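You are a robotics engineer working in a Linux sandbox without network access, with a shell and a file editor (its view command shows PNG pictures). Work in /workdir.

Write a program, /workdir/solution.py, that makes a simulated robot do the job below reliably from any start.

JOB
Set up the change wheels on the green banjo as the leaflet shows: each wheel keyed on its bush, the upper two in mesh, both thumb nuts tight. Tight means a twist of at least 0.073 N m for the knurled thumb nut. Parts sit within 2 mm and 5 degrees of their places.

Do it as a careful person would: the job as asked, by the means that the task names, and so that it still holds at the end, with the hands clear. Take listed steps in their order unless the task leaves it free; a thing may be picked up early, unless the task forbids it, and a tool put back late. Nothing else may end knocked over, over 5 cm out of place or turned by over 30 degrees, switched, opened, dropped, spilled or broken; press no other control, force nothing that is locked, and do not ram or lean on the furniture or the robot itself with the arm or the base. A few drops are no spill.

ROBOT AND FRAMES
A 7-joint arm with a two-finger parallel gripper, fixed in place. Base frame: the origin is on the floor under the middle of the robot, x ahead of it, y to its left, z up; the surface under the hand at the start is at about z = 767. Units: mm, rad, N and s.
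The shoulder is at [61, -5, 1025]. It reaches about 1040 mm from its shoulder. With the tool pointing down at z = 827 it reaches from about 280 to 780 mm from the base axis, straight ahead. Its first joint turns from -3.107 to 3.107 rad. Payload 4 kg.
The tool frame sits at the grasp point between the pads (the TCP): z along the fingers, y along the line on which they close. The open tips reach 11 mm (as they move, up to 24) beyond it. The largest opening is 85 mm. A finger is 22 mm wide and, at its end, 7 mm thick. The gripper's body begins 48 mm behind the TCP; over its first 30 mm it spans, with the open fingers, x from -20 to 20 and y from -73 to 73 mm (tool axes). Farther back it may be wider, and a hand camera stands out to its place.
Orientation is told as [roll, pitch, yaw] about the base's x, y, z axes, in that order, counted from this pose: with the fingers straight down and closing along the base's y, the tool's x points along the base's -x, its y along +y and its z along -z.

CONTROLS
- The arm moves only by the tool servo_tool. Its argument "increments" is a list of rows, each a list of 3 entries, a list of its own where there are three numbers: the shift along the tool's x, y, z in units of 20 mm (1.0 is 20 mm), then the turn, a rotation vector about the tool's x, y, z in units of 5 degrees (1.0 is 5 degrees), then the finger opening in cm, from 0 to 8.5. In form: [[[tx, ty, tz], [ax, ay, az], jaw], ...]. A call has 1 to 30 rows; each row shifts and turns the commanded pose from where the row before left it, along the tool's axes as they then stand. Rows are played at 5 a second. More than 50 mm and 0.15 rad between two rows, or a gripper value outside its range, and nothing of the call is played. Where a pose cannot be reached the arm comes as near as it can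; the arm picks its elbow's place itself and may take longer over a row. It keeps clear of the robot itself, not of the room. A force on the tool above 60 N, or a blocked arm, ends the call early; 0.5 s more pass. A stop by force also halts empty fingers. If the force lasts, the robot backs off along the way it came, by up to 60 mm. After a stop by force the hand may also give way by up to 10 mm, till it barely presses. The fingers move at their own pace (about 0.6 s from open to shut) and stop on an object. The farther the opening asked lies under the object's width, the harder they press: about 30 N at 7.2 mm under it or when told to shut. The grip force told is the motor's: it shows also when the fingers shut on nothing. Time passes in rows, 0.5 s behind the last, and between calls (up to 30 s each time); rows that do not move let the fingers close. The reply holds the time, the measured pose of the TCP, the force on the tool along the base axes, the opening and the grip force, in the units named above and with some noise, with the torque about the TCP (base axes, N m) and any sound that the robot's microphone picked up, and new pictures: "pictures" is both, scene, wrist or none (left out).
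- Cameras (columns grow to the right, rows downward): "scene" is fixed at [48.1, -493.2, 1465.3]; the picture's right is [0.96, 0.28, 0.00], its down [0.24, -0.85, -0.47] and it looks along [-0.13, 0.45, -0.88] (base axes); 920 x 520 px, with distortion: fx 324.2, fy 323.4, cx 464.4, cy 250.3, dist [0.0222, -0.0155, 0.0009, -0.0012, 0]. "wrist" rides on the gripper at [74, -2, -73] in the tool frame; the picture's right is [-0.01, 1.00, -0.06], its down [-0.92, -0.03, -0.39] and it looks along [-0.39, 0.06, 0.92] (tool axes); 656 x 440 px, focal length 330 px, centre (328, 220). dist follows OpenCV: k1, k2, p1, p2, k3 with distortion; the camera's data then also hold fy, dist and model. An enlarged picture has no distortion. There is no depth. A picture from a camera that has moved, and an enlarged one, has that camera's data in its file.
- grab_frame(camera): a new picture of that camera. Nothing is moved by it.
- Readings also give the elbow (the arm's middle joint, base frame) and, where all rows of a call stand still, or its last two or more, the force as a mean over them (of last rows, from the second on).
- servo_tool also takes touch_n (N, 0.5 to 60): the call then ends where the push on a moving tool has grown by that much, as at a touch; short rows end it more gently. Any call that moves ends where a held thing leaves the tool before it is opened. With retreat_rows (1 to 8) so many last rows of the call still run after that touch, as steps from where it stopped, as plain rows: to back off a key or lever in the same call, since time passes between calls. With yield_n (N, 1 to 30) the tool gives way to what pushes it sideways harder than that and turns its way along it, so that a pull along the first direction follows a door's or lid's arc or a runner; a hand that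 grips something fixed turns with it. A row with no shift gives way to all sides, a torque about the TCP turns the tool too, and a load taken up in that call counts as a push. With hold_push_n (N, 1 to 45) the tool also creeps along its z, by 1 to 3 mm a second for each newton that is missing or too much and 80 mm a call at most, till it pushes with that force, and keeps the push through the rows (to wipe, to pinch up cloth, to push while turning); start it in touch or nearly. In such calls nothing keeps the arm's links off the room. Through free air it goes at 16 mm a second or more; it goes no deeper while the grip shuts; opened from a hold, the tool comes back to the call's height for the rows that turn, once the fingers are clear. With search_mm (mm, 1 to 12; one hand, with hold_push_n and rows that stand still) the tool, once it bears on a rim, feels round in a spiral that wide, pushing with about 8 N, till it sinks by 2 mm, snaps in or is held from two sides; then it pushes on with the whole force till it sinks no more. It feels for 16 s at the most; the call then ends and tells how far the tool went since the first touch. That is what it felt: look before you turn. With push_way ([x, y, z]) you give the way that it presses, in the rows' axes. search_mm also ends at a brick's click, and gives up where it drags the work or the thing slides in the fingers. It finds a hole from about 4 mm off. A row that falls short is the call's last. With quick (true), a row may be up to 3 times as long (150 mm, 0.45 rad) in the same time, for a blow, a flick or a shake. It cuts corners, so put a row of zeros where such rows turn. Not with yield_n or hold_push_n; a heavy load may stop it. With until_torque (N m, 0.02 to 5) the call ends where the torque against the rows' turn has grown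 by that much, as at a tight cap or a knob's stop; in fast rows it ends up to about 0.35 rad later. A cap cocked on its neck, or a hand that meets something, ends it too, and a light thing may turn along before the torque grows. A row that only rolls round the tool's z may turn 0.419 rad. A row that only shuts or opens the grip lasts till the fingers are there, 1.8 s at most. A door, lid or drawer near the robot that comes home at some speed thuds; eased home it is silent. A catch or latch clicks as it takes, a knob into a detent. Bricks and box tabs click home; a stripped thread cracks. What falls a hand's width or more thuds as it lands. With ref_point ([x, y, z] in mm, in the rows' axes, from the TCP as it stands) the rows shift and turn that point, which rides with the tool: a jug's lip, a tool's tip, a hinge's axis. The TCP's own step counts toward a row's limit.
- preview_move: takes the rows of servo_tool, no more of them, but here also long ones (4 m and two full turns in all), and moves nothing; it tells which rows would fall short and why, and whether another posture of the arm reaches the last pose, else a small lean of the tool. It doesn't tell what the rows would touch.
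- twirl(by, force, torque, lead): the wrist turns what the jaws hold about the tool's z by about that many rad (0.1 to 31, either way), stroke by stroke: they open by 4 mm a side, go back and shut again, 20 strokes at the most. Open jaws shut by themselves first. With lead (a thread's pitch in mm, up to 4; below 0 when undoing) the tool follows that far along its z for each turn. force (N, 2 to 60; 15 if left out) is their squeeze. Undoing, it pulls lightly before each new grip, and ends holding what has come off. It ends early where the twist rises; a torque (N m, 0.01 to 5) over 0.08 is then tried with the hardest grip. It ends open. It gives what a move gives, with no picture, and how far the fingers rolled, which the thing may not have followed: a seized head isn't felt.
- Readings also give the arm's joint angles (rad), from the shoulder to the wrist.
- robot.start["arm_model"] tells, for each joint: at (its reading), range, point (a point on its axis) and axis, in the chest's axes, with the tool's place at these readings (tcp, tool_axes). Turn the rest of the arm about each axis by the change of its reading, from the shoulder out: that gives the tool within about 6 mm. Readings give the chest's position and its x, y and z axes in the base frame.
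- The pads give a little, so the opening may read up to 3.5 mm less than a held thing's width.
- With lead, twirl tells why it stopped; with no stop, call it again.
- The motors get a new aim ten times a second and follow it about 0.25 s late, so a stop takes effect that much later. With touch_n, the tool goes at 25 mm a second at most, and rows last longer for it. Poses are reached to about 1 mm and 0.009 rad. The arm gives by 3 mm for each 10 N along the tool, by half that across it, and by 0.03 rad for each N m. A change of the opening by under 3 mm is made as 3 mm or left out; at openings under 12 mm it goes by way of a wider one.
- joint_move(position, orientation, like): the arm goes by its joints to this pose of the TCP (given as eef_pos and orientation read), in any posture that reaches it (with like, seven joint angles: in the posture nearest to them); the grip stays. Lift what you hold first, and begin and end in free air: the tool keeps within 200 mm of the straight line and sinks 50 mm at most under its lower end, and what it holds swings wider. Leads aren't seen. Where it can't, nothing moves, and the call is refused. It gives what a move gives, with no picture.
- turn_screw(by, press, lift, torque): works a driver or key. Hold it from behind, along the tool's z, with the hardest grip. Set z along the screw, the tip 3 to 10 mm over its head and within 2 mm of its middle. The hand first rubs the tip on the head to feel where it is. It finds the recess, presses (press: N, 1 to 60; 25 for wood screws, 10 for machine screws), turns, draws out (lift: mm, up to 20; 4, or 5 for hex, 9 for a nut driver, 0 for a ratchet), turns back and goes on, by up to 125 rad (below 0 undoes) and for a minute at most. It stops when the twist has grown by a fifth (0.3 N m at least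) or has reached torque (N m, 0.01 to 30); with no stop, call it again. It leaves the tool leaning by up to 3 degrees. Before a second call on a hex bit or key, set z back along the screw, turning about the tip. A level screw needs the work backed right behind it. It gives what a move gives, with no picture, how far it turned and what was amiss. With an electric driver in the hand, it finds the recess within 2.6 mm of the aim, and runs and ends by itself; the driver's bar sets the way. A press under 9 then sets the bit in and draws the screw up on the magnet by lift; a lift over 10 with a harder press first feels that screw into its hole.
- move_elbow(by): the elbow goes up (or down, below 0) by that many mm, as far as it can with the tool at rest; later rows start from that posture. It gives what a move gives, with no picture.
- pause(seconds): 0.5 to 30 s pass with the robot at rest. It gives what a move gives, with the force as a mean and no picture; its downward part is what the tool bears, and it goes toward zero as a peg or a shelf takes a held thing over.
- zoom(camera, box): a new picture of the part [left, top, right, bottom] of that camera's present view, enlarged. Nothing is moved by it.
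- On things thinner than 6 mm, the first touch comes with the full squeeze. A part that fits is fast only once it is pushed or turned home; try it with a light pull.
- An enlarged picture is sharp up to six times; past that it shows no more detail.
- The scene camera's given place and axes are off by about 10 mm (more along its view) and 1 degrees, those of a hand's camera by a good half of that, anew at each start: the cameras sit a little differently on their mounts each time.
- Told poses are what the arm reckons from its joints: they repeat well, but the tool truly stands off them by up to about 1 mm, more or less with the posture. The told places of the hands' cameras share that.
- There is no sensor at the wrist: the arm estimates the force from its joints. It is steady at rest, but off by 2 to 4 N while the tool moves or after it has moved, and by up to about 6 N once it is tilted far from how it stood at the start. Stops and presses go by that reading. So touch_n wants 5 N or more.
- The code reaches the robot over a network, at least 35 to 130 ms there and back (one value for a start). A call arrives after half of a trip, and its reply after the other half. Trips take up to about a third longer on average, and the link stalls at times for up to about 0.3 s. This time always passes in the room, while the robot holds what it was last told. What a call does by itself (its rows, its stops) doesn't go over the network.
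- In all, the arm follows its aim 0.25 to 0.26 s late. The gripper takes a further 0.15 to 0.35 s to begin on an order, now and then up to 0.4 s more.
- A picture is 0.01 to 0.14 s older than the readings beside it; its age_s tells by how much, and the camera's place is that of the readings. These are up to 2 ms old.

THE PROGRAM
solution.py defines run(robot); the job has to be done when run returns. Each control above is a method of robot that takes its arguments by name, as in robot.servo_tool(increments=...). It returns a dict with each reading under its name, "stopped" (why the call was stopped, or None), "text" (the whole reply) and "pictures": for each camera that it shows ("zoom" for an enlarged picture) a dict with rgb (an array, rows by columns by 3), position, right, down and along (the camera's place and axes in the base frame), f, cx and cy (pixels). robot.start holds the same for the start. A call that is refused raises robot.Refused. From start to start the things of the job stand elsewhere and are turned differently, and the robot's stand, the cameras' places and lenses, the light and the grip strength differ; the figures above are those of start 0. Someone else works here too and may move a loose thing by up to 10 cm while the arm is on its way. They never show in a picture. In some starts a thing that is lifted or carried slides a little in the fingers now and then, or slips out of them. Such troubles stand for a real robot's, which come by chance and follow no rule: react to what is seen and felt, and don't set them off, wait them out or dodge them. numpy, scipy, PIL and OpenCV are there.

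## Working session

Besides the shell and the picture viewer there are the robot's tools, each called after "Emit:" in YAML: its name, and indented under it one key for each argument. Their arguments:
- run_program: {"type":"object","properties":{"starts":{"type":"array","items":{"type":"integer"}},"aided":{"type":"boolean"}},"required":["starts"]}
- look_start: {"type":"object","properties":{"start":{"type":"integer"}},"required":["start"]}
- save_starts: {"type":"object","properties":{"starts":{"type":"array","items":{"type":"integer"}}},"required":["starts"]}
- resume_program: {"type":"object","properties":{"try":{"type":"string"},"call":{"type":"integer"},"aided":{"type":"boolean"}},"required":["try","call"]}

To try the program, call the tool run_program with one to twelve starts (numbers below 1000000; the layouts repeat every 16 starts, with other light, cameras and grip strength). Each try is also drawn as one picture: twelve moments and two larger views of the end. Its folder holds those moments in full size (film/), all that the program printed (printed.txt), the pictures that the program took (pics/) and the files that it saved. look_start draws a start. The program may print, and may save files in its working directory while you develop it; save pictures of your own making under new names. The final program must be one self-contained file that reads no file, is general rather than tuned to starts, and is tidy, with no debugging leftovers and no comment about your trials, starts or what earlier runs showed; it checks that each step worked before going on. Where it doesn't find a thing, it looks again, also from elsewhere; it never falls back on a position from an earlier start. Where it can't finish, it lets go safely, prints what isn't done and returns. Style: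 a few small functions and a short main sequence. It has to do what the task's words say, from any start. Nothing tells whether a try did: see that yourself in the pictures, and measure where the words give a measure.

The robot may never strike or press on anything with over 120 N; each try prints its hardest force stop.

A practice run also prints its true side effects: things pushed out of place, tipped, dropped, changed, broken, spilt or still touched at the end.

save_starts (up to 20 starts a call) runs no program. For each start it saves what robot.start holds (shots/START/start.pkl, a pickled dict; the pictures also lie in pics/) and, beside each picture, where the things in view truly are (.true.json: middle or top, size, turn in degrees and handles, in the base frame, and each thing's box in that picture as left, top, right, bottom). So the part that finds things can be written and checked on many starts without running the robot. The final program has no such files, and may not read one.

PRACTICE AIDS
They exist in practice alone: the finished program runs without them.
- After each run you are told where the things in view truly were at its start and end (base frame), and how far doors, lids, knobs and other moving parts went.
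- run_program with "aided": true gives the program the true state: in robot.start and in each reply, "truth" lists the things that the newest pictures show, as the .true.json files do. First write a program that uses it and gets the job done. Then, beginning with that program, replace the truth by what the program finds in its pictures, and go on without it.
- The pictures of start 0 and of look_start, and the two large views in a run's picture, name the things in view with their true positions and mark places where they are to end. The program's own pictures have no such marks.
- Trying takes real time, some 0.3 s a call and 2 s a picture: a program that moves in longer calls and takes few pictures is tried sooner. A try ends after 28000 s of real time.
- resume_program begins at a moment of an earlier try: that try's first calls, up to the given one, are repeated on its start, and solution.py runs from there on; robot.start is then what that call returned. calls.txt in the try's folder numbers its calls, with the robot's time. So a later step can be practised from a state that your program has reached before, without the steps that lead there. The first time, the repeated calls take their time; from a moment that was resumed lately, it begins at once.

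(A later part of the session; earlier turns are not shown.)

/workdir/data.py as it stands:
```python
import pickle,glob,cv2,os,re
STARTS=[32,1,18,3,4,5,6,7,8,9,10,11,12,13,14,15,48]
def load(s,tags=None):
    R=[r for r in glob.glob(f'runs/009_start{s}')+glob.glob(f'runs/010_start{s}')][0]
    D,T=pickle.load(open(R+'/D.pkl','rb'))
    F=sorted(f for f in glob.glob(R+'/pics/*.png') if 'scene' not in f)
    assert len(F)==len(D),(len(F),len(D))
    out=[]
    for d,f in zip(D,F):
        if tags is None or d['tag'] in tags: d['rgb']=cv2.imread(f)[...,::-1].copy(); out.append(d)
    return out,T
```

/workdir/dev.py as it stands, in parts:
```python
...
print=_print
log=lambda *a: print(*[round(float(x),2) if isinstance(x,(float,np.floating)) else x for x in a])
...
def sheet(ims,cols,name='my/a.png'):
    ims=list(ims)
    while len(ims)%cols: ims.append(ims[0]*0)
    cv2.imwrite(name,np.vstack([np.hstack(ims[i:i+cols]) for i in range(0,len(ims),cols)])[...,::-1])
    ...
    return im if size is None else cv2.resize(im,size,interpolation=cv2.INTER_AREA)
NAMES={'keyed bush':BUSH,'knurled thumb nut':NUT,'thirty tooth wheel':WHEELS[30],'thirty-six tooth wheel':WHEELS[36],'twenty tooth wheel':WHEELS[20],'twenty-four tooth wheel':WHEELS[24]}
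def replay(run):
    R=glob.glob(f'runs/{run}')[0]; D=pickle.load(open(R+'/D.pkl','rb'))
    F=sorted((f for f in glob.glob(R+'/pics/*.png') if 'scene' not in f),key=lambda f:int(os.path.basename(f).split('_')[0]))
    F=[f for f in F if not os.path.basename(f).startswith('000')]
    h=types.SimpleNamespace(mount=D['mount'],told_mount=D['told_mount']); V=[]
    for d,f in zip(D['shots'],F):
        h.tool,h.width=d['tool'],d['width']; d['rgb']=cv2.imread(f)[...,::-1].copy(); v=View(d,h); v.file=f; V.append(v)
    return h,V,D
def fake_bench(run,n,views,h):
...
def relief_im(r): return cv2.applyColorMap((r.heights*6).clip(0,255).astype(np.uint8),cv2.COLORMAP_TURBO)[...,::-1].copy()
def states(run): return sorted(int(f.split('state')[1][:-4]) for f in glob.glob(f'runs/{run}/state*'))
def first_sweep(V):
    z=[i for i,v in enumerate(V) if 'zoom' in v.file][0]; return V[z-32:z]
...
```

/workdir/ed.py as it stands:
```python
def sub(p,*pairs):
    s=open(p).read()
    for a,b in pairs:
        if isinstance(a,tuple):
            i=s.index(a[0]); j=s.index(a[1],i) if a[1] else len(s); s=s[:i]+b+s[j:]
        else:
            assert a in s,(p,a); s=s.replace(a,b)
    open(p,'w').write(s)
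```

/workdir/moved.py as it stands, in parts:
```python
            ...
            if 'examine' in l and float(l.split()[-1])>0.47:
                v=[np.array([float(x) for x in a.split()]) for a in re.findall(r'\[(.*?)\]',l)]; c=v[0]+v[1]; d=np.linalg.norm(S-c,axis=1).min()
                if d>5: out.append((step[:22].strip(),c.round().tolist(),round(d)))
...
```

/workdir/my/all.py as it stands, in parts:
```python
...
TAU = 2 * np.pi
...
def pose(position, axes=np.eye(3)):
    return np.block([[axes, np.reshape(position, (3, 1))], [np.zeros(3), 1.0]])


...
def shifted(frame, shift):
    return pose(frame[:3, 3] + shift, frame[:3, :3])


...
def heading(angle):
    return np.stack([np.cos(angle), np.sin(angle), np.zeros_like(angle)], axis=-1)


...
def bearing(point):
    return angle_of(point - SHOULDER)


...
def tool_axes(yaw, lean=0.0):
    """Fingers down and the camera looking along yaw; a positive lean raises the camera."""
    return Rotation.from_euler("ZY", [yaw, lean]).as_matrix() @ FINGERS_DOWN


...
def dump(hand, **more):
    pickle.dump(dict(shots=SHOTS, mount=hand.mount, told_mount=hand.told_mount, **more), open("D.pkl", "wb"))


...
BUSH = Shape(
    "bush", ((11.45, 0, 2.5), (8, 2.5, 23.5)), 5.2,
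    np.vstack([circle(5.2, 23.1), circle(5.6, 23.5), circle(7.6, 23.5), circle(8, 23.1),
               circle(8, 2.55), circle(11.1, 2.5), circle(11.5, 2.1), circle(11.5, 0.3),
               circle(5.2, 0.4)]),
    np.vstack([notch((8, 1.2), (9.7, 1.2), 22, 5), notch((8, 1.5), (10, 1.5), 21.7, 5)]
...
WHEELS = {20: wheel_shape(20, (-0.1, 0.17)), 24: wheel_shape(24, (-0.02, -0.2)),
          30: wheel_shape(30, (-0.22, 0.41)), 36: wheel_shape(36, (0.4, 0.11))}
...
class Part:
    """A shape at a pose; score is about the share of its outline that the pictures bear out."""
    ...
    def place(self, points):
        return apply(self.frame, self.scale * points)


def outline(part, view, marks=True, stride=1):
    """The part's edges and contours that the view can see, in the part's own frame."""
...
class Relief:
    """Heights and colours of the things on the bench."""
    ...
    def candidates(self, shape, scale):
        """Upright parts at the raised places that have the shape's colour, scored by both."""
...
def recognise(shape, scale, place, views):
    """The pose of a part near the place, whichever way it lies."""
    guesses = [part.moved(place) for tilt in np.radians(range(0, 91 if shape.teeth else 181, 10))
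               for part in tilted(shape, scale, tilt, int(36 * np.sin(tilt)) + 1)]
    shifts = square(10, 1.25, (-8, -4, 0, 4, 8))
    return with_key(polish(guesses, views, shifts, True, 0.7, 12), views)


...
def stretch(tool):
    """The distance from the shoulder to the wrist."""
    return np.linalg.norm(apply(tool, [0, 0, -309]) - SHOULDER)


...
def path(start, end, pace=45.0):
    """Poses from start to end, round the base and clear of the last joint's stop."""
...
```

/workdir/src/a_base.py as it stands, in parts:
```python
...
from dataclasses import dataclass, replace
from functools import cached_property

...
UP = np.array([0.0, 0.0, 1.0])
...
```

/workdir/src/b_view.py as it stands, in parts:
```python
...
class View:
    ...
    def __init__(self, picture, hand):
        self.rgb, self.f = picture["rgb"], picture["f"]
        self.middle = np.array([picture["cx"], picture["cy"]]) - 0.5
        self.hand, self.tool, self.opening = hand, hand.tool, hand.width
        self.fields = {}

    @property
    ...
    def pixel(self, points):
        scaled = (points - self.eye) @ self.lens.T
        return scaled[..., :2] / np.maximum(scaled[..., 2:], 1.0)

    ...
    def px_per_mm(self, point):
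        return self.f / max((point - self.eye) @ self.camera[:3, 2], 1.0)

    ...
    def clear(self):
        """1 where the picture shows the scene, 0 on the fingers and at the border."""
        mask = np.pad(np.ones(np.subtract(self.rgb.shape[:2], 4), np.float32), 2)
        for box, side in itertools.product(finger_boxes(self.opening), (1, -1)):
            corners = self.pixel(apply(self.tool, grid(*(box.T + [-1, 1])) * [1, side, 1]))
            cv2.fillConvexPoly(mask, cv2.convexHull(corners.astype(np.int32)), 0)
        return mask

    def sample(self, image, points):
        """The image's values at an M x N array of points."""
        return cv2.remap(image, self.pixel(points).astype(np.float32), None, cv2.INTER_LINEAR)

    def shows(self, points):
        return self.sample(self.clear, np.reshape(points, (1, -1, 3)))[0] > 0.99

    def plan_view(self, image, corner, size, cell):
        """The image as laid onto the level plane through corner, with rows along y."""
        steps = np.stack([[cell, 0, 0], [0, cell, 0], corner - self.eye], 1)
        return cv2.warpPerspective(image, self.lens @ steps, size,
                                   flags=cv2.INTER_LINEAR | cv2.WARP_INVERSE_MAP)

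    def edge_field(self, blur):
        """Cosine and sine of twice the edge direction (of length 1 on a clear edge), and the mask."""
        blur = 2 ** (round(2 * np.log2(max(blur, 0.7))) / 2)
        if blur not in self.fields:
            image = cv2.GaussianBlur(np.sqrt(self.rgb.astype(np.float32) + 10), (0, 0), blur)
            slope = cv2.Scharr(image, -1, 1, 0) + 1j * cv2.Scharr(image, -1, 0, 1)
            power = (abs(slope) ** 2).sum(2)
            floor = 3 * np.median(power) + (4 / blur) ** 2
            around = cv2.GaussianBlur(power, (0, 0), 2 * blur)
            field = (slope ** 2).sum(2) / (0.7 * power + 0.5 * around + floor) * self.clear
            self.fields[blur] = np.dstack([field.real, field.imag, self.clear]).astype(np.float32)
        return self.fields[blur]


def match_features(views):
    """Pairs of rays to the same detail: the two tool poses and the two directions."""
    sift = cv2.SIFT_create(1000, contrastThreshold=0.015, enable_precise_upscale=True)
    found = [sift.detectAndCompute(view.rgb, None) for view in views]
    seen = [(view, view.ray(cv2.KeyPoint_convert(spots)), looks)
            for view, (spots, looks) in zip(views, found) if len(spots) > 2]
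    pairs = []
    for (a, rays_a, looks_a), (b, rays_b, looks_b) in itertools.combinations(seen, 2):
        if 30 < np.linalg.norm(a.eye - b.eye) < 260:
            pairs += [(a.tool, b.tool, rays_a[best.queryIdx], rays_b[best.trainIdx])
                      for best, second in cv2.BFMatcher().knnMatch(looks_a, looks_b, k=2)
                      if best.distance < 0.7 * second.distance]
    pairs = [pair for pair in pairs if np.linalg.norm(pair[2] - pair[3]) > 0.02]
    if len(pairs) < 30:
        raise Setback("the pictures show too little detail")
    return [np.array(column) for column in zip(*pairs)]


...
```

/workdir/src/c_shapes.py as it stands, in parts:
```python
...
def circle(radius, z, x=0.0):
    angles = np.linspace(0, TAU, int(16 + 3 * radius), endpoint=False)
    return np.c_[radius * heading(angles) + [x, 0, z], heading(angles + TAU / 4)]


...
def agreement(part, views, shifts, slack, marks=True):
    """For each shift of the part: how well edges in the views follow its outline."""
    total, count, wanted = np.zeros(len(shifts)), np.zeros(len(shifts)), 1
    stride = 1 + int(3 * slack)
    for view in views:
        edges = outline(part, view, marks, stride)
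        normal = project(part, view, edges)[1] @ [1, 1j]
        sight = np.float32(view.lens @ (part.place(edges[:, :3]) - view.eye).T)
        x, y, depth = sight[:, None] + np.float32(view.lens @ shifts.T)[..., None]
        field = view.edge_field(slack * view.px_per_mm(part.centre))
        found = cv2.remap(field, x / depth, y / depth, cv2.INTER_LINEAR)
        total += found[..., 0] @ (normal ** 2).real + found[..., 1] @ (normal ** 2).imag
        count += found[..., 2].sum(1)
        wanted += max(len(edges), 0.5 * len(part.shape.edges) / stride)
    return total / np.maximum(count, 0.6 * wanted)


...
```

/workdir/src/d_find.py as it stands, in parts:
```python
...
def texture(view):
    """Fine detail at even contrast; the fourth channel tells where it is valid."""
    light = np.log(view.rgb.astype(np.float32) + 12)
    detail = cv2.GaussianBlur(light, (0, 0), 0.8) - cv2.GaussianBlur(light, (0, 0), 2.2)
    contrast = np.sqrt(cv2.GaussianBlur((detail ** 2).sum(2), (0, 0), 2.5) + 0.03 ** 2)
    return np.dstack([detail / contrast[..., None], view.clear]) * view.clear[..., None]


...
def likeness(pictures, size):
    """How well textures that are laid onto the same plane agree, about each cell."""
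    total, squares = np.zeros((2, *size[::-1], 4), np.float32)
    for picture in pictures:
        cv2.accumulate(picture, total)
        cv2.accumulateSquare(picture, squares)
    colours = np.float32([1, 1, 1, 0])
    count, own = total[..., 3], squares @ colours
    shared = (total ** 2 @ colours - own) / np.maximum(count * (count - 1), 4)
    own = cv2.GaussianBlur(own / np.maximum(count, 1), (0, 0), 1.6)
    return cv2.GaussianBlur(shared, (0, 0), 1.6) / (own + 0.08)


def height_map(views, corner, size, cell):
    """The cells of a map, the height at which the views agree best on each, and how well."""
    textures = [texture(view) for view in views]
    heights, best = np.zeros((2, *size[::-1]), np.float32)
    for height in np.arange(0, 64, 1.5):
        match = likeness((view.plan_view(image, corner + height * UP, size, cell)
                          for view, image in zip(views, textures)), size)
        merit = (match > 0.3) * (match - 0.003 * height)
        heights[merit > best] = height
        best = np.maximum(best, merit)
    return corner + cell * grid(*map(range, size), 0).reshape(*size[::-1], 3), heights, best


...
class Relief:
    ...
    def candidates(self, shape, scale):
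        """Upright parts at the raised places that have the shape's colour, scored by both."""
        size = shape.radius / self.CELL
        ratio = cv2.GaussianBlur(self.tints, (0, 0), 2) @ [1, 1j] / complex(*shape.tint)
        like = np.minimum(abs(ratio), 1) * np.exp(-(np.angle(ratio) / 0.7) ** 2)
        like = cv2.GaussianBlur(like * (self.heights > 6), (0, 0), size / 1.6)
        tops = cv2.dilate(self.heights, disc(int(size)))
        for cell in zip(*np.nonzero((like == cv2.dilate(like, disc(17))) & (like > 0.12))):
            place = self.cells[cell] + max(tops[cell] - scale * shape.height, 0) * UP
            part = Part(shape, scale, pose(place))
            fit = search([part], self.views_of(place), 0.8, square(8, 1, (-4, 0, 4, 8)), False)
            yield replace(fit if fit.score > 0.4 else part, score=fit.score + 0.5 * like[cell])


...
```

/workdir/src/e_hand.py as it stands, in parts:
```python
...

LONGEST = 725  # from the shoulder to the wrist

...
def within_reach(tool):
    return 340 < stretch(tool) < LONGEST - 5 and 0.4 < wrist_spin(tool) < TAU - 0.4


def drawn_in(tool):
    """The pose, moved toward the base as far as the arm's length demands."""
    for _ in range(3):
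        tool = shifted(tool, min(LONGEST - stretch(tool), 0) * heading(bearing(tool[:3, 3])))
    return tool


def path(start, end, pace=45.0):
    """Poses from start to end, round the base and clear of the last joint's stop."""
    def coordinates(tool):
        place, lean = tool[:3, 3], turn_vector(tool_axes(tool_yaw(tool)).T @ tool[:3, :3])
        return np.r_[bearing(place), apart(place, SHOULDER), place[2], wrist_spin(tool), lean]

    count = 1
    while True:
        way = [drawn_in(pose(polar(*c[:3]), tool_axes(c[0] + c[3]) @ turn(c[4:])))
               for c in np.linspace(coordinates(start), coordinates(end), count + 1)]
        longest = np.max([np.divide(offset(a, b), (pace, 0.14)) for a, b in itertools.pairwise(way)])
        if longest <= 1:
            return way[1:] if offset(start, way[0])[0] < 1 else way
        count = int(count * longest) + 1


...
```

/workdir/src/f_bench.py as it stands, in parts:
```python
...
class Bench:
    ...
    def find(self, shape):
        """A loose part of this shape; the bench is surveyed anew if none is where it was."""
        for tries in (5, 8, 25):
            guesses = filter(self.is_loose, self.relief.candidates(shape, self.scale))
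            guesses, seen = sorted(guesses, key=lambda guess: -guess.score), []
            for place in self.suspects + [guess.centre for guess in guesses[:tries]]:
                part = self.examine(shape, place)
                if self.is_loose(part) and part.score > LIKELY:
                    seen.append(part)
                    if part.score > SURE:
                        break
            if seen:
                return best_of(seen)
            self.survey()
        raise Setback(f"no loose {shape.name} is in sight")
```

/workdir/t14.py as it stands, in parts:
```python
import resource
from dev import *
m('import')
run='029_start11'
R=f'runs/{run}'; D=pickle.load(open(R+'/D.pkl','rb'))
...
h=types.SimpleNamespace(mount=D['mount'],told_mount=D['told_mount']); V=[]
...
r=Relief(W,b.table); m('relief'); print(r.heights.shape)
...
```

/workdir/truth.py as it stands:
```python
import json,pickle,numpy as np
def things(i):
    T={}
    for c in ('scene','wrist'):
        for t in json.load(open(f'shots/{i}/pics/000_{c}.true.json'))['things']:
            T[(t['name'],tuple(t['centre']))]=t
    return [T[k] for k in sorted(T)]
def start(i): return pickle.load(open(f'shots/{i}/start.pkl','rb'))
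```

```bash
cd /workdir && sed -n 1,75p runs/030_start68/log.txt | cut -c1-150
```

```text
-1: ===== finding the banjo 0.0 0.34 call 0
5: facing -0.97 728.71 [-13.28  -1.83 -31.78]
37: level 696.39 [-2.47 -1.87  4.27]
37: green [ 485.8  -484.24  696.39] 2.47 0.7 [ 476.37 -475.5   698.39]
45: pair 0.9236 0.77 [ 476.54 -475.35  699.45] -37.36
45: pair 0.9295 0.85 [ 476.27 -475.27  698.67] -37.41
45: pair 0.9285 0.85 [ 476.41 -475.21  698.4 ] -37.25
45: pair 0.9324 0.67 [ 476.19 -475.13  698.63] -37.37
45: banjo 0.9290 0.74 [ 476.39 -475.25  698.72]
45: leaflet 889 790 [ 0.57 -0.63 -0.54] [257.99  67.84   5.31]
45: ===== bush on stud A 123.0 19.43 call 100
47: examine bush [ 273.04 -735.3   700.26] [-0.23 -0.49  1.09] tilt 0.89 score 0.67
53: grasp bush spin 3.3 lean [ 0.28 -0.  ] at [-2.29  0.   24.47] room 6.76 cost 5.15
54:   again bush [1.48 2.64 0.46] key -82.89 score 0.04
54: ##### Setback at bush on stud A: the bush is not where it was t 163.9 call 118
78: examine bush [ 290.04 -710.86  700.26] [ 0.18 -0.14  1.01] tilt 0.4 score 0.79
84: grasp bush spin 3.27 lean [0.08 0.05] at [ 3.34 -0.   24.75] room 3.11 cost 3.63
85:   again bush [-0.01  0.66 -0.65] key -0.66 score 0.67
85: grasp bush spin 3.26 lean [0.08 0.05] at [ 3.04 -0.16 28.24] room 5.06 cost 3.75
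86:   held [ 3.15  0.03 27.34] [ 0.45  0.58 -1.35] tilt [4.86 2.59] key 0.11 score 0.79 w 14.5
86: set down [ 351.72 -369.04  679.67] 4.29 (np.float64(0.08496776012232576), 0) 60.16
88: examine bush [ 351.71 -369.33  691.43] [ 0.33  0.3  -1.25] tilt 0.33 score 0.82
94: grasp bush spin 5.3 lean [-0.  0.] at [-0.   -0.   24.79] room 53.59 cost 0.19
95:   again bush [ 0.01  0.13 -0.04] key -0.46 score 0.8
95: grasp bush spin 5.29 lean [-0.  0.] at [-0.   -0.   24.79] room 53.59 cost 0.15
96:   held [-0.46  0.34 23.42] [-0.74  0.81 -0.34] tilt [ 0.34 -0.27] key -0.0 score 0.71 w 14.5
96:    ! ft_force: [1.0, -1.3, 0.2] | ft_torque: [0.08, 0.12, -0.07] | stopped in row 5: the held thing left the tool
96: ##### Setback at bush on stud A: stopped in row 5: the held thing left the tool; the commanded pose is now the measured one t 316.3 call 219
120: examine bush [ 418.29 -605.01  690.59] [ 0.32 -0.21  0.12] tilt 0.32 score 0.8
126: grasp bush spin 3.07 lean [0.01 0.  ] at [-4.02 -0.   28.29] room 4.48 cost 3.9
127:   again bush [-0.24  0.25 -0.99] key 0.39 score 0.82
127: grasp bush spin 3.07 lean [0.01 0.  ] at [-4.02 -0.   28.29] room 3.82 cost 3.79
128:   held [-4.63  0.3  27.22] [-0.05  0.21 -0.63] tilt [0.8  0.19] key -0.0 score 0.74 w 14.5
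129:   again stud [-0.06 -0.11 -0.99] key -0.0 score 0.96
130:   held [-4.56  0.3  27.11] [ 0.07  0.   -0.11] tilt [0.9  0.15] key -0.0 score 0.76 w 14.5
130:   over [ 0.24 -0.1  -0.19] [-0.14 -0.27  0.17]
130: slide [-0.26 -0.3   0.49] [-1.6, -0.6, -0.2]
131:   again bush [0.02 0.17 0.07] key 0.58 score 0.63
131: ===== bush on stud B 440.0 67.85 call 301
133: examine bush [ 382.79 -598.51  690.59] [-1.57  6.84  9.02] tilt 157.88 score 0.3
157: examine bush [ 382.05 -598.43  690.59] [-0.88  6.96  9.41] tilt 157.44 score 0.31
159: examine bush [ 777.05 -639.68  690.59] [-29.51  22.26  14.5 ] tilt 34.73 score 0.19
183: examine bush [ 382.11 -599.35  690.59] [-0.75  7.82  9.27] tilt 157.97 score 0.3
205: ##### Setback at bush on stud B: no loose bush is in sight t 661.4 call 459
229: examine bush [ 382.59 -598.9   690.59] [-1.21  7.24  9.51] tilt 157.71 score 0.3
231: examine bush [ 778.84 -638.9   690.59] [ 45.58  -6.02 -35.58] tilt 143.17 score 0.18
255: examine bush [ 381.85 -599.29  690.59] [-0.53  7.94  9.72] tilt 157.59 score 0.31
257: examine bush [ 778.1  -639.29  690.59] [ 5.89  8.57 -8.61] tilt 145.38 score 0.21
281: examine bush [ 383.16 -599.05  690.59] [-3.85  8.21  7.95] tilt 161.35 score 0.27
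283: examine bush [ 776.91 -639.05  690.59] [ 15.7    7.27 -11.53] tilt 143.62 score 0.18
305: ##### Setback at bush on stud B: no loose bush is in sight t 975.0 call 674
329: examine bush [ 382.59 -599.45  690.59] [-1.06  7.81  9.59] tilt 157.52 score 0.31
353: examine bush [ 382.5  -598.66  690.59] [-1.01  7.01  9.03] tilt 158.86 score 0.29
355: examine bush [ 777.5  -638.66  690.59] [ 74.07 -15.94 -53.09] tilt 143.57 score 0.18
379: examine bush [ 383.48 -598.78  690.59] [-2.08  7.43  9.69] tilt 157.53 score 0.3
381: examine bush [ 778.48 -640.03  690.59] [-30.66  22.72  14.07] tilt 34.88 score 0.19
403: ##### Setback at bush on stud B: no loose bush is in sight t 1278.0 call 885
427: examine bush [ 381.83 -598.88  690.59] [4.51 7.14 6.34] tilt 151.02 score 0.26
429: examine bush [ 778.08 -638.88  690.59] [ 284.49  -87.07 -185.82] tilt 34.48 score 0.3
453: examine bush [ 382.89 -598.68  690.59] [3.49 7.54 6.87] tilt 150.57 score 0.27
455: examine bush [ 777.89 -639.93  690.59] [-30.93  21.45  14.57] tilt 34.71 score 0.16
479: examine bush [ 382.13 -598.81  690.59] [-0.67  7.1   9.34] tilt 157.74 score 0.3
481: examine bush [ 778.38 -640.06  690.59] [-1.07 10.3  -5.69] tilt 32.01 score 0.16
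503: ##### Setback at bush on stud B: no loose bush is in sight t 1581.7 call 1095
527: examine bush [ 383.44 -597.65  690.59] [-7.79  9.99  6.16] tilt 151.63 score 0.31
551: examine bush [ 381.92 -598.96  690.59] [-0.75  7.48  9.51] tilt 157.91 score 0.31
553: examine bush [ 778.17 -640.21  690.59] [ 46.9   -5.93 -36.06] tilt 38.82 score 0.23
577: examine bush [ 383.29 -598.5   690.59] [-2.    6.74  9.26] tilt 157.38 score 0.31
599: ##### Setback at bush on stud B: no loose bush is in sight t 1868.0 call 1298
623: examine bush [ 382.2  -599.07  690.59] [-0.82  7.47  9.52] tilt 157.59 score 0.3
625: examine bush [ 777.2  -640.32  690.59] [ 321.64 -100.82 -212.41] tilt 34.79 score 0.39
649: examine bush [ 383.   -598.4   690.59] [-7.39 -5.01 -4.75] tilt 123.36 score 0.26
651: examine bush [ 779.25 -639.65  690.59] [-30.01  23.29  14.21] tilt 34.66 score 0.2
675: examine bush [ 382.41 -598.5   690.59] [-0.83  6.88  9.48] tilt 157.48 score 0.3
677: examine bush [ 778.66 -639.75  690.59] [ 47.16  -4.86 -36.42] tilt 38.98 score 0.24
```

```bash
cd /workdir && cat > e1.py <<'EOF'
from ed import sub
sub('src/a_base.py',('from functools import cached_property','from functools import cached_property, lru_cache'))
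sub('src/b_view.py',
('        self.fields = {}\n',''),
('np.subtract(self.rgb.shape[:2], 4), np.float32), 2)','np.subtract(self.rgb.shape[:2], 4), np.uint8), 2)'),
(('    def sample(self, image, points):','    def plan_view'),'''    def shows(self, points):
        pixels = self.pixel(points[None]).astype(np.float32)
        return cv2.remap(self.clear, pixels, None, cv2.INTER_NEAREST)[0] > 0

'''),
('def plan_view(self, image, corner, size, cell):','def plan_view(self, image, corner, size, cell, blank=0):'),
('self.lens @ steps, size,\n','self.lens @ steps, size, borderValue=[blank] * 4,\n'),
(('    def edge_field(self, blur):','def match_features'),'''
@lru_cache(maxsize=12)
def edge_field(view, blur):
    """Cosine and sine of twice the edge direction, of length 1 on a clear edge, and the mask."""
    image = cv2.GaussianBlur(np.sqrt(view.rgb.astype(np.float32) + 10), (0, 0), blur)
    slope = cv2.Scharr(image, -1, 1, 0) + 1j * cv2.Scharr(image, -1, 0, 1)
    power = (abs(slope) ** 2).sum(2)
    floor = 3 * np.median(power) + (4 / blur) ** 2
    around = cv2.GaussianBlur(power, (0, 0), 2 * blur)
    field = (slope ** 2).sum(2) / (0.7 * power + 0.5 * around + floor) * view.clear
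    return np.dstack([field.real, field.imag, view.clear]).astype(np.float32)


'''))
sub('src/c_shapes.py',
('''        field = view.edge_field(slack * view.px_per_mm(part.centre))
''','''        blur = max(slack * view.px_per_mm(part.centre), 0.7)
        field = edge_field(view, 2 ** (round(2 * np.log2(blur)) / 2))
'''))
sub('src/d_find.py',
('''    """Fine detail at even contrast; the fourth channel tells where it is valid."""''','''    """Fine detail at even contrast, in bytes about 128; the fourth channel tells where it holds."""'''),
('''    return np.dstack([detail / contrast[..., None], view.clear]) * view.clear[..., None]''',
'''    detail = np.dstack([detail / contrast[..., None], view.clear]) * view.clear[..., None]
    return np.clip(128.5 + 40 * detail, 0, 255).astype(np.uint8)'''),
('''        cv2.accumulate(picture, total)
''','''        picture = cv2.addWeighted(picture, 1 / 40, picture, 0, -128 / 40, dtype=cv2.CV_32F)
        cv2.accumulate(picture, total)
'''),
('corner + height * UP, size, cell)','corner + height * UP, size, cell, 128)'))
EOF
python e1.py; time python t14.py; cat > t13.py <<'EOF'
from dev import *
import time
run='030_start68'; h,V,D=replay(run); W=V[134:156]; t=time.time(); b=fake_bench(run,states(run)[-1],W,h); r=b.relief; print(time.time()-t)
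im=relief_im(r); c=((np.array([368,-349])-r.corner[:2])/1.25).astype(int); cv2.circle(im,tuple(c.tolist()),16,(255,255,255),1)
size=r.heights.shape[::-1]; n=sum(v.plan_view(v.clear,r.corner+16*UP,size,1.25).astype(float) for v in W)
mos=sum(v.plan_view(v.rgb*v.clear[...,None],r.corner+16*UP,size,1.25).astype(float) for v in W)/np.maximum(n,1)[...,None]
print(n[c[1],c[0]]); sheet([im,mos.astype(np.uint8)],2)
EOF
python t13.py
```

```text
import peak 91 now 91
load peak 136 now 137
calib peak 217 now 204
green [ 450.2  -447.6   725.74] 2.68 0.54 [ 439.18 -439.84  730.74]
banjo peak 234 now 227
relief peak 298 now 287
(676, 797)
cand peak 298 now 292
rec peak 298 now 292
relief2 peak 321 now 321
5.336069345474243
10.0
real	0m26.579s
user	0m32.621s
sys	0m1.658s
```

View /workdir/my/a.png

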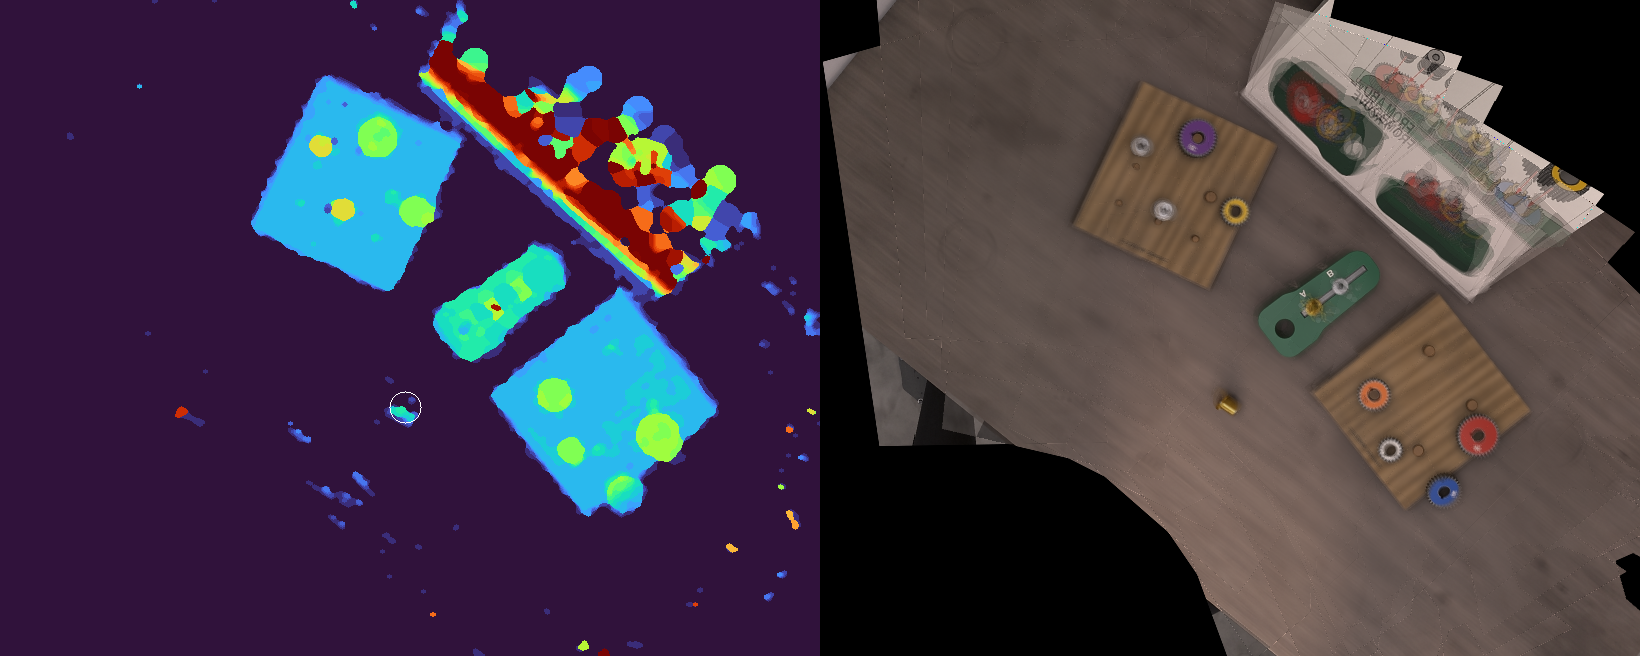

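```bash
cd /workdir && cat t10.py; grep -h -B1 -A3 "out of reach" runs/030_start76/log.txt runs/030_start64/log.txt | cut -c1-330; grep -B8 -m1 "out of reach" runs/030_start76/log.txt | cut -c1-150;  grep -B6 -m1 "out of reach" runs/030_start64/log.txt | cut -c1-150
```

```text
import sys,time
from dev import *
for s in sys.argv[1:]:
    h,V,D=replay(f'024_start{s}')
    z=[i for i,v in enumerate(V) if 'zoom' in v.file][0]
    for tag,sw in (('before',V[z-32:z]),('after',V[slice(*D['sweep'])])):
        t0=time.time(); b=fake_bench(f'024_start{s}',0,sw,h); out=['%.0fs'%(time.time()-t0)]
        for n,sh in NAMES.items():
            t0=time.time(); C=sorted((c for c in b.relief.candidates(sh,b.scale) if apart(c.centre,b.middle)<500 and apart(b.leaflet,c.centre).min()>8 and all(apart(c.centre,b.stud(i).foot)>10 for i in (0,1))),key=lambda c:-c.score)
            r=[]
            for t in D[tag]:
                if t['name']==n:
                    k=[j for j,c in enumerate(C) if np.abs(c.centre-t['centre']).max()<12]
                    r.append('%d(%.2f e%d)'%(k[0],C[k[0]].score,np.abs(C[k[0]].centre-t['centre']).max()) if k else 'none')
            f=[c.score for c in C if not any(t['name']==n and np.abs(c.centre-t['centre']).max()<12 for t in D[tag])]+[0]
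            out.append('%s %s f%.2f n%d %.0fs'%(sh.name[:2],' '.join(r),f[0],len(C),time.time()-t0))
        print(s,tag,' | '.join(out),flush=True)
71: ===== 30 tooth wheel on stud A 256.9 34.01 call 185
71:    ! ft_force: [1.6, 0.1, 0.7] | ft_torque: [0.06, 0.28, -0.13] | out of reach, approached as far as the arm can: row 13 (row 13: joint 7 at its end (1 is at the shoulder); short by 10.0 mm and 0.105 rad)
71: ##### Setback at 30 tooth wheel on stud A: out of reach t 262.5 call 186
--
270: set down [403.8  183.4  767.47] 4.33 (np.float64(0.9328089797419636), 1) 11.37
270:    ! ft_force: [0.6, -1.7, -0.1] | ft_torque: [0.31, 0.11, -0.03] | out of reach, approached as far as the arm can: row 8 (row 8: joint 4 at its end (1 is at the shoulder); short by 2.0 mm and 0.07 rad)
270: ##### Setback at thumb nut on stud B: out of reach t 1301.5 call 692
294: examine thumb nut [396.47 186.79 781.73] [ 4.59 -1.6  -2.65] tilt 89.79 score 0.54
296: examine thumb nut [566.47  71.79 820.73] [-11.33   6.09   1.33] tilt 0.89 score 0.6
298: examine thumb nut [512.72  54.29 775.73] [-0.26  0.09  5.58] tilt 37.4 score 0.28
67: grasp bush spin 4.13 lean [-0.    0.01] at [-0.   -0.   25.07] room 13.42 cost 0.02
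68:   held [ 0.64  0.14 25.08] [0.29 0.49 0.02] tilt [0.34 0.47] key -0.04 score 0.76 w 14.8
69:   again stud [ 0.12 -0.25 -0.86] key -0.0 score 1.02
70:   held [ 0.52  0.16 25.25] [-0.12  0.02  0.16] tilt [0.29 0.42] key 0.0 score 0.81 w 14.8
70:   over [-0.17  0.11 -0.32] [-0.26 -0.12  0.01]
70: slide [ 0.23 -0.19  0.82] [0.3, 1.7, 4.6]
71:   again bush [ 0.15 -0.11  1.58] key -1.85 score 0.78
71: ===== 30 tooth wheel on stud A 256.9 34.01 call 185
71:    ! ft_force: [1.6, 0.1, 0.7] | ft_torque: [0.06, 0.28, -0.13] | out of reach, approached as far as the arm can: row 13 (row 13: joint 7 at its e
262: examine thumb nut [777.08  -8.9  822.23] [3.75 5.16 7.71] tilt 21.65 score 0.17
268: grasp thumb nut spin 5.59 lean [-0.6   0.01] at [ 2.72 -0.1  22.68] room 8.95 cost 7.99
269:   again thum [-0.65  0.73  1.13] key 0.15 score 0.47
269: grasp thumb nut spin 5.59 lean [-0.6   0.01] at [ 2.72 -0.1  22.68] room 9.91 cost 7.86
270:   held [ 1.4   0.24 24.04] [-1.35  0.06  0.86] tilt [34.12 -1.24] key -0.03 score 0.62 w 22.8
270: set down [403.8  183.4  767.47] 4.33 (np.float64(0.9328089797419636), 1) 11.37
270:    ! ft_force: [0.6, -1.7, -0.1] | ft_torque: [0.31, 0.11, -0.03] | out of reach, approached as far as the arm can: row 8 (row 8: joint 4 at its 
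```

```bash
cd /workdir && sed -n '688,700p' runs/030_start64/calls.txt; cat > t14.py <<'EOF'
from dev import *
from truth import start
print([j['range'] for j in start(0)['arm_model']['joints']] if 'joints' in start(0)['arm_model'] else start(0)['arm_model'])
sp=np.array([403.8,183.4,790]); t=pose(sp,tool_axes(bearing(sp)+4.33,0.93)); print(stretch(t),stretch(shifted(t,85*UP)))
D=pickle.load(open('runs/030_start64/D.pkl','rb')); a=D['shots'][270]['tool']; print([round(stretch(x)) for x in path(a,shifted(t,85*UP))])
EOF
python t14.py; ls runs/030_start64/film
```

```text
688 1291.3 s servo_tool
689 1292.7 s servo_tool
690 1294.7 s servo_tool
691 1296.2 s servo_tool
692 1301.5 s servo_tool
693 1302.3 s servo_tool
694 1305.0 s servo_tool
695 1322.6 s joint_move
696 1326.0 s servo_tool
697 1326.1 s grab_frame
698 1328.1 s servo_tool
699 1328.2 s grab_frame
700 1329.9 s servo_tool
{'at': [0.11833, 0.5037, 0.721, 1.40202, -0.33196, 1.35822, -2.5316], 'range': [[-3.05433, 3.05433], [-2.19911, 2.19911], [-3.05433, 3.05433], [0.03491, 2.53073], [-3.05433, 3.05433], [-2.04204, 2.04204], [-3.05433, 3.05433]], 'point': [[60.0, 0.0, -128.4], [60.6, -5.3, 0.0], [162.2, 0.3, 184.3], [266.1, 17.5, 366.5], [436.2, -94.0, 320.7], [521.2, -153.2, 298.4], [521.4, -153.1, 130.9]], 'axis': [[0.0, 0.0, 1.0], [-0.1181, 0.993, 0.0], [-0.4792, -0.057, -0.8758], [0.4854, 0.8142, -0.3186], [-0.8014, 0.56, 0.2102], [0.5728, 0.8197, 0.0], [-0.0007, 0.0005, 1.0]], 'slides': [False, False, False, False, False, False, False], 'tcp': [521.5, -153.2, -11.1], 'tool_axes': [[-1.0, -0.0001, -0.0007], [-0.0001, 1.0, -0.0005], [0.0007, -0.0005, -1.0]]}
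379.0606544251982 377.3144561540298
[520, 533, 543, 550, 552, 551, 546, 536, 523, 505, 484, 461, 434, 406, 377]
00_0s.png
01_61s.png
02_96s.png
03_165s.png
04_271s.png
05_376s.png
06_577s.png
07_757s.png
08_997s.png
09_1266s.png
10_1482s.png
11_1807s.png
```

```bash
cd /workdir && cat > e1.py <<'EOF'
from ed import sub
sub('src/e_hand.py',
('LONGEST = 725  # from','SHORTEST, LONGEST = 310, 725  # from'),
('    return 340 < stretch(tool) < LONGEST - 5','    return SHORTEST + 30 < stretch(tool) < LONGEST - 5'),
(('def drawn_in(tool):','def path('),'''def in_range(tool):
    """The pose, moved toward or away from the base as far as the arm's length demands."""
    for _ in range(3):
        lack = np.clip(stretch(tool), SHORTEST, LONGEST) - stretch(tool)
        tool = shifted(tool, lack * heading(bearing(tool[:3, 3])))
    return tool


'''),('drawn_in(','in_range('))
EOF
python e1.py; cat > t11.py <<'EOF'
from dev import *
C=[]
for s in (2,7,13,32):
    h,V,D=replay(f'024_start{s}')
    for tag,sw in (('before',first_sweep(V)),('after',V[slice(*D['sweep'])])): C.append((f'{s}{tag}',fake_bench(f'024_start{s}',0,sw,h),D[tag]))
run='030_start68'; h,V,D=replay(run)
T=[dict(name=n,centre=c) for n,c in (('keyed bush',[368,-349,689]),('knurled thumb nut',[261,-675,698]),('knurled thumb nut',[289,-597,698]),('twenty tooth wheel',[573,-297,695]))]
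C.append(('68',fake_bench(run,states(run)[-1],V[134:156],h),T))
run='030_start64'; h,V,D=replay(run); C.append(('64',fake_bench(run,states(run)[-1],V[271:293],h),[dict(name='knurled thumb nut',centre=[401,185,779])]))
run='029_start48'; h,V,D=replay(run); C.append(('48',fake_bench(run,states(run)[-1],V[308:330],h),[dict(name='knurled thumb nut',centre=[409,175,779])]))
pickle.dump(C,open('my/C.pkl','wb'))
EOF
python t11.py; cat > t10.py <<'EOF'
import sys,time
from dev import *
for tag,b,T in pickle.load(open('my/C.pkl','rb')):
    out=[]
    if len(sys.argv)>1: b.relief=Relief(b.relief.views,b.table)
    for n,sh in NAMES.items():
        if not any(t['name']==n for t in T): continue
        t0=time.time(); C=sorted(filter(b.is_loose,b.relief.candidates(sh,b.scale)),key=lambda c:-c.score); r=[]
        for t in T:
            if t['name']==n:
                k=[j for j,c in enumerate(C) if np.abs(c.centre-t['centre']).max()<12]
                r.append('%d(%.2f e%d)'%(k[0],C[k[0]].score,np.abs(C[k[0]].centre-t['centre']).max()) if k else 'NONE')
        out.append('%s %s n%d'%(sh.name[:2],' '.join(r),len(C)))
    print(tag,' | '.join(out),flush=True)
EOF
python t10.py
```

```text
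2before bu 1(1.07 e0) 0(1.12 e1) n3 | th 1(1.09 e0) 0(1.11 e1) n44 | 30 0(0.83 e0) n9 | 36 0(0.73 e0) n1 | 20 0(1.08 e0) n34 | 24 0(0.89 e0) n3
2after bu 1(0.42 e2) NONE n2 | th 1(1.06 e0) 0(1.10 e0) n42 | 30 0(0.77 e1) n7 | 36 0(0.88 e2) n1 | 20 0(1.16 e0) n30 | 24 0(0.46 e10) n2
7before bu 1(1.15 e1) 0(1.15 e1) n3 | th 0(1.12 e0) 2(0.72 e3) n66 | 30 0(0.93 e0) n15 | 36 0(1.07 e0) n1 | 20 0(1.33 e0) n48 | 24 0(1.05 e1) n3
7after bu 1(0.98 e1) 0(1.14 e1) n3 | th 0(1.14 e0) 5(0.67 e4) n57 | 30 0(0.90 e1) n15 | 36 0(0.89 e0) n1 | 20 0(1.22 e1) n39 | 24 0(0.82 e0) n3
13before bu 1(0.93 e0) 0(1.04 e1) n3 | th 1(0.92 e1) 0(0.98 e1) n67 | 30 0(0.82 e0) n11 | 36 0(0.90 e0) n2 | 20 0(1.09 e0) n46 | 24 0(0.97 e0) n3
13after bu 1(0.55 e3) 0(0.78 e0) n3 | th 1(0.90 e0) 0(1.01 e0) n48 | 30 0(0.82 e1) n8 | 36 0(0.81 e0) n1 | 20 0(1.15 e0) n35 | 24 0(0.82 e1) n3
32before bu 1(0.99 e1) 0(1.16 e1) n5 | th 0(1.19 e1) 6(0.67 e3) n63 | 30 0(0.95 e1) n10 | 36 0(1.08 e1) n2 | 20 0(1.21 e1) n41 | 24 0(0.93 e1) n4
32after bu 1(0.45 e3) 0(1.00 e1) n4 | th 0(1.04 e1) 6(0.66 e3) n60 | 30 0(0.93 e1) n11 | 36 0(0.92 e1) n1 | 20 0(1.20 e1) n42 | 24 0(0.88 e0) n4
68 bu NONE n2 | th 1(1.15 e0) 0(1.16 e0) n57 | 20 0(1.12 e0) n37
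64 th 0(0.66 e4) n115
48 th 1(0.65 e4) n64
```

```bash
cd /workdir && cat > e1.py <<'EOF'
from ed import sub
sub('src/d_find.py',
('''        """Upright parts at the raised places that have the shape's colour, scored by both."""''',
'''        """Upright parts where the shape's colour stands out, scored by colour and outline."""'''),
('''        like = cv2.GaussianBlur(like * (self.heights > 6), (0, 0), size / 1.6)
''','''        like -= (self.heights < 7) * np.minimum(like, 2 * cv2.blur(like, (60, 60)))
        like = cv2.GaussianBlur(like, (0, 0), size / 1.6)
'''),('(like > 0.12)','(like > 0.1)'))
sub('src/f_bench.py',('for tries in (5, 8, 25):','for tries in (8, 12, 25):'))
EOF
python e1.py; python t10.py; python - <<'EOF'
import os; os.chdir('/workdir')
from dev import *
C=pickle.load(open('my/C.pkl','rb')); tag,b,T=C[1]; print([t['centre'] for t in T if t['name']=='keyed bush'],b.table,b.middle)
print([(c.centre,round(c.score,2)) for c in b.relief.candidates(BUSH,b.scale)])
EOF
```

```text
2before bu 1(1.07 e0) 0(1.12 e1) n3 | th 1(1.09 e0) 0(1.11 e1) n46 | 30 0(0.83 e0) n10 | 36 0(0.73 e0) n2 | 20 0(1.08 e0) n35 | 24 0(0.89 e0) n3
2after bu 1(0.42 e2) NONE n2 | th 1(1.06 e0) 0(1.10 e0) n44 | 30 0(0.77 e1) n8 | 36 0(0.88 e2) n1 | 20 0(1.16 e0) n30 | 24 0(0.47 e10) n2
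7before bu 1(1.15 e1) 0(1.15 e1) n3 | th 0(1.12 e0) 2(0.72 e3) n67 | 30 0(0.93 e0) n17 | 36 0(1.07 e0) n2 | 20 0(1.33 e0) n50 | 24 0(1.05 e1) n4
7after bu 1(1.01 e1) 0(1.14 e1) n3 | th 0(1.14 e0) 5(0.67 e4) n60 | 30 0(0.90 e1) n16 | 36 0(0.89 e0) n2 | 20 0(1.22 e1) n40 | 24 0(0.82 e0) n4
13before bu 1(0.93 e0) 0(1.04 e1) n4 | th 1(0.92 e1) 0(0.98 e1) n71 | 30 0(0.82 e0) n13 | 36 0(0.90 e0) n2 | 20 0(1.09 e0) n48 | 24 0(0.97 e0) n4
13after bu 1(0.55 e3) 0(0.78 e0) n4 | th 1(0.90 e0) 0(1.01 e0) n48 | 30 0(0.82 e1) n8 | 36 0(0.81 e0) n1 | 20 0(1.15 e0) n38 | 24 0(0.82 e1) n5
32before bu 1(1.07 e1) 0(1.16 e1) n5 | th 0(1.19 e1) 6(0.67 e3) n68 | 30 0(0.95 e1) n13 | 36 0(1.08 e1) n2 | 20 0(1.21 e1) n46 | 24 0(0.93 e1) n10
32after bu 1(0.47 e3) 0(0.99 e1) n3 | th 0(1.04 e1) 6(0.66 e3) n64 | 30 0(0.93 e1) n13 | 36 0(0.92 e1) n1 | 20 0(1.20 e1) n45 | 24 0(0.88 e0) n6
68 bu 1(0.46 e4) n4 | th 1(1.15 e0) 0(1.16 e0) n57 | 20 0(1.12 e0) n38
64 th 0(0.66 e4) n120
48 th 1(0.65 e4) n65
[[473.0, -433.0, 708.0], [491.0, -379.0, 707.0]] 698.3055180635649 [ 523.   -355.    716.04]
[(array([ 470.9 , -434.29,  709.48]), np.float64(0.42)), (array([ 474.65, -384.29,  711.13]), np.float64(0.53))]
```

```bash
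cd /workdir && cat > t12.py <<'EOF'
from dev import *
import re
out=[]
for f in sorted(glob.glob('runs/029*/log.txt')+glob.glob('runs/030*/log.txt')+glob.glob('runs/027*/log.txt')):
    run=f.split('/')[1]
    if not os.path.exists(f'runs/{run}/D.pkl'): continue
    L=[l for l in open(f) if 'examine' in l and 'wheel' in l and float(l.split()[-1])>0.47]
    if not L: continue
    h,V,D=replay(run); b=fake_bench(run,states(run)[0],V[:1],h)
    for l in L:
        i=int(l.split(':')[0]); v=[np.array([float(x) for x in a.split()]) for a in re.findall(r'\[(.*?)\]',l)]
        p=recognise(WHEELS[int(l.split()[2])],b.scale,v[0],V[i-1:i+1]); out.append((run,i,p.shape.teeth,p.scale,p.frame,p.score,V[i-1:i+1]))
pickle.dump(out,open('my/W.pkl','wb')); print(len(out))
EOF
time python t12.py; cat > t13.py <<'EOF'
from dev import *
def ring_im(p,v):
    outer=0.75*p.shape.teeth-2.15; n=int(TAU*(9+outer)/2/0.2)
    pts=np.linspace(9.6,outer-0.8,16)[:,None,None]*heading(np.arange(n)*TAU/n)+10*UP
    return cv2.remap(v.rgb,v.pixel(p.place(pts)).astype(np.float32),None,cv2.INTER_LINEAR)
R=[]
for run,i,t,s,F,sc,vs in pickle.load(open('my/W.pkl','rb')):
    p=Part(WHEELS[t],s,F,sc); r=[]
    for v in vs:
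        im=ring_im(p,v); g=ndimage.gaussian_filter(np.sqrt(im+10.0),(1,1,0),order=(0,1,0),mode='wrap'); e=ndimage.uniform_filter1d((g**2).sum(2).mean(0),20,mode='wrap')
        r.append(np.sqrt(e.max()/np.median(e)))
    R.append((max(r),min(r),run,i,t,np.degrees(p.tilt),vs))
R.sort(key=lambda r:r[0]); print([(round(a,1),round(b,1),t) for a,b,_,_,t,_,_ in R[:30]]); print(np.percentile([r[1] for r in R],[10,25,50,90]))
ims=[]
for r in R[:15]:
    im=cv2.resize(r[-1][0].rgb[:,108:548],(260,260),interpolation=cv2.INTER_AREA); cv2.putText(im,f'{r[2]}:{r[3]} {r[0]:.1f}',(3,14),0,.45,(255,255,0),1); ims.append(im)
sheet(ims,5)
EOF
python t13.py | sed 's/np.float64//g'
```

```text
108
[((8.3), (7.0), 36), ((8.4), (6.9), 36), ((9.0), (7.5), 36), ((12.4), (12.1), 36), ((12.4), (11.2), 36), ((13.1), (12.5), 36), ((15.8), (15.3), 24), ((16.9), (16.3), 36), ((18.3), (17.9), 30), ((18.6), (17.9), 30), ((19.6), (19.6), 30), ((20.1), (19.5), 24), ((21.2), (19.1), 24), ((21.4), (17.4), 24), ((22.5), (21.5), 30), ((22.9), (22.3), 24), ((23.1), (20.9), 30), ((24.3), (23.7), 30), ((24.7), (23.3), 36), ((26.8), (25.0), 36), ((27.1), (26.2), 36), ((27.4), (26.9), 36), ((28.5), (27.3), 36), ((28.7), (25.9), 36), ((30.6), (27.9), 36), ((32.0), (30.5), 36), ((32.5), (27.8), 36), ((32.7), (28.9), 24), ((32.8), (30.7), 36), ((33.0), (23.8), 36)]
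[18.76 27.9  42.14 83.2 ]
real	4m44.431s
user	4m34.348s
sys	0m2.451s
```

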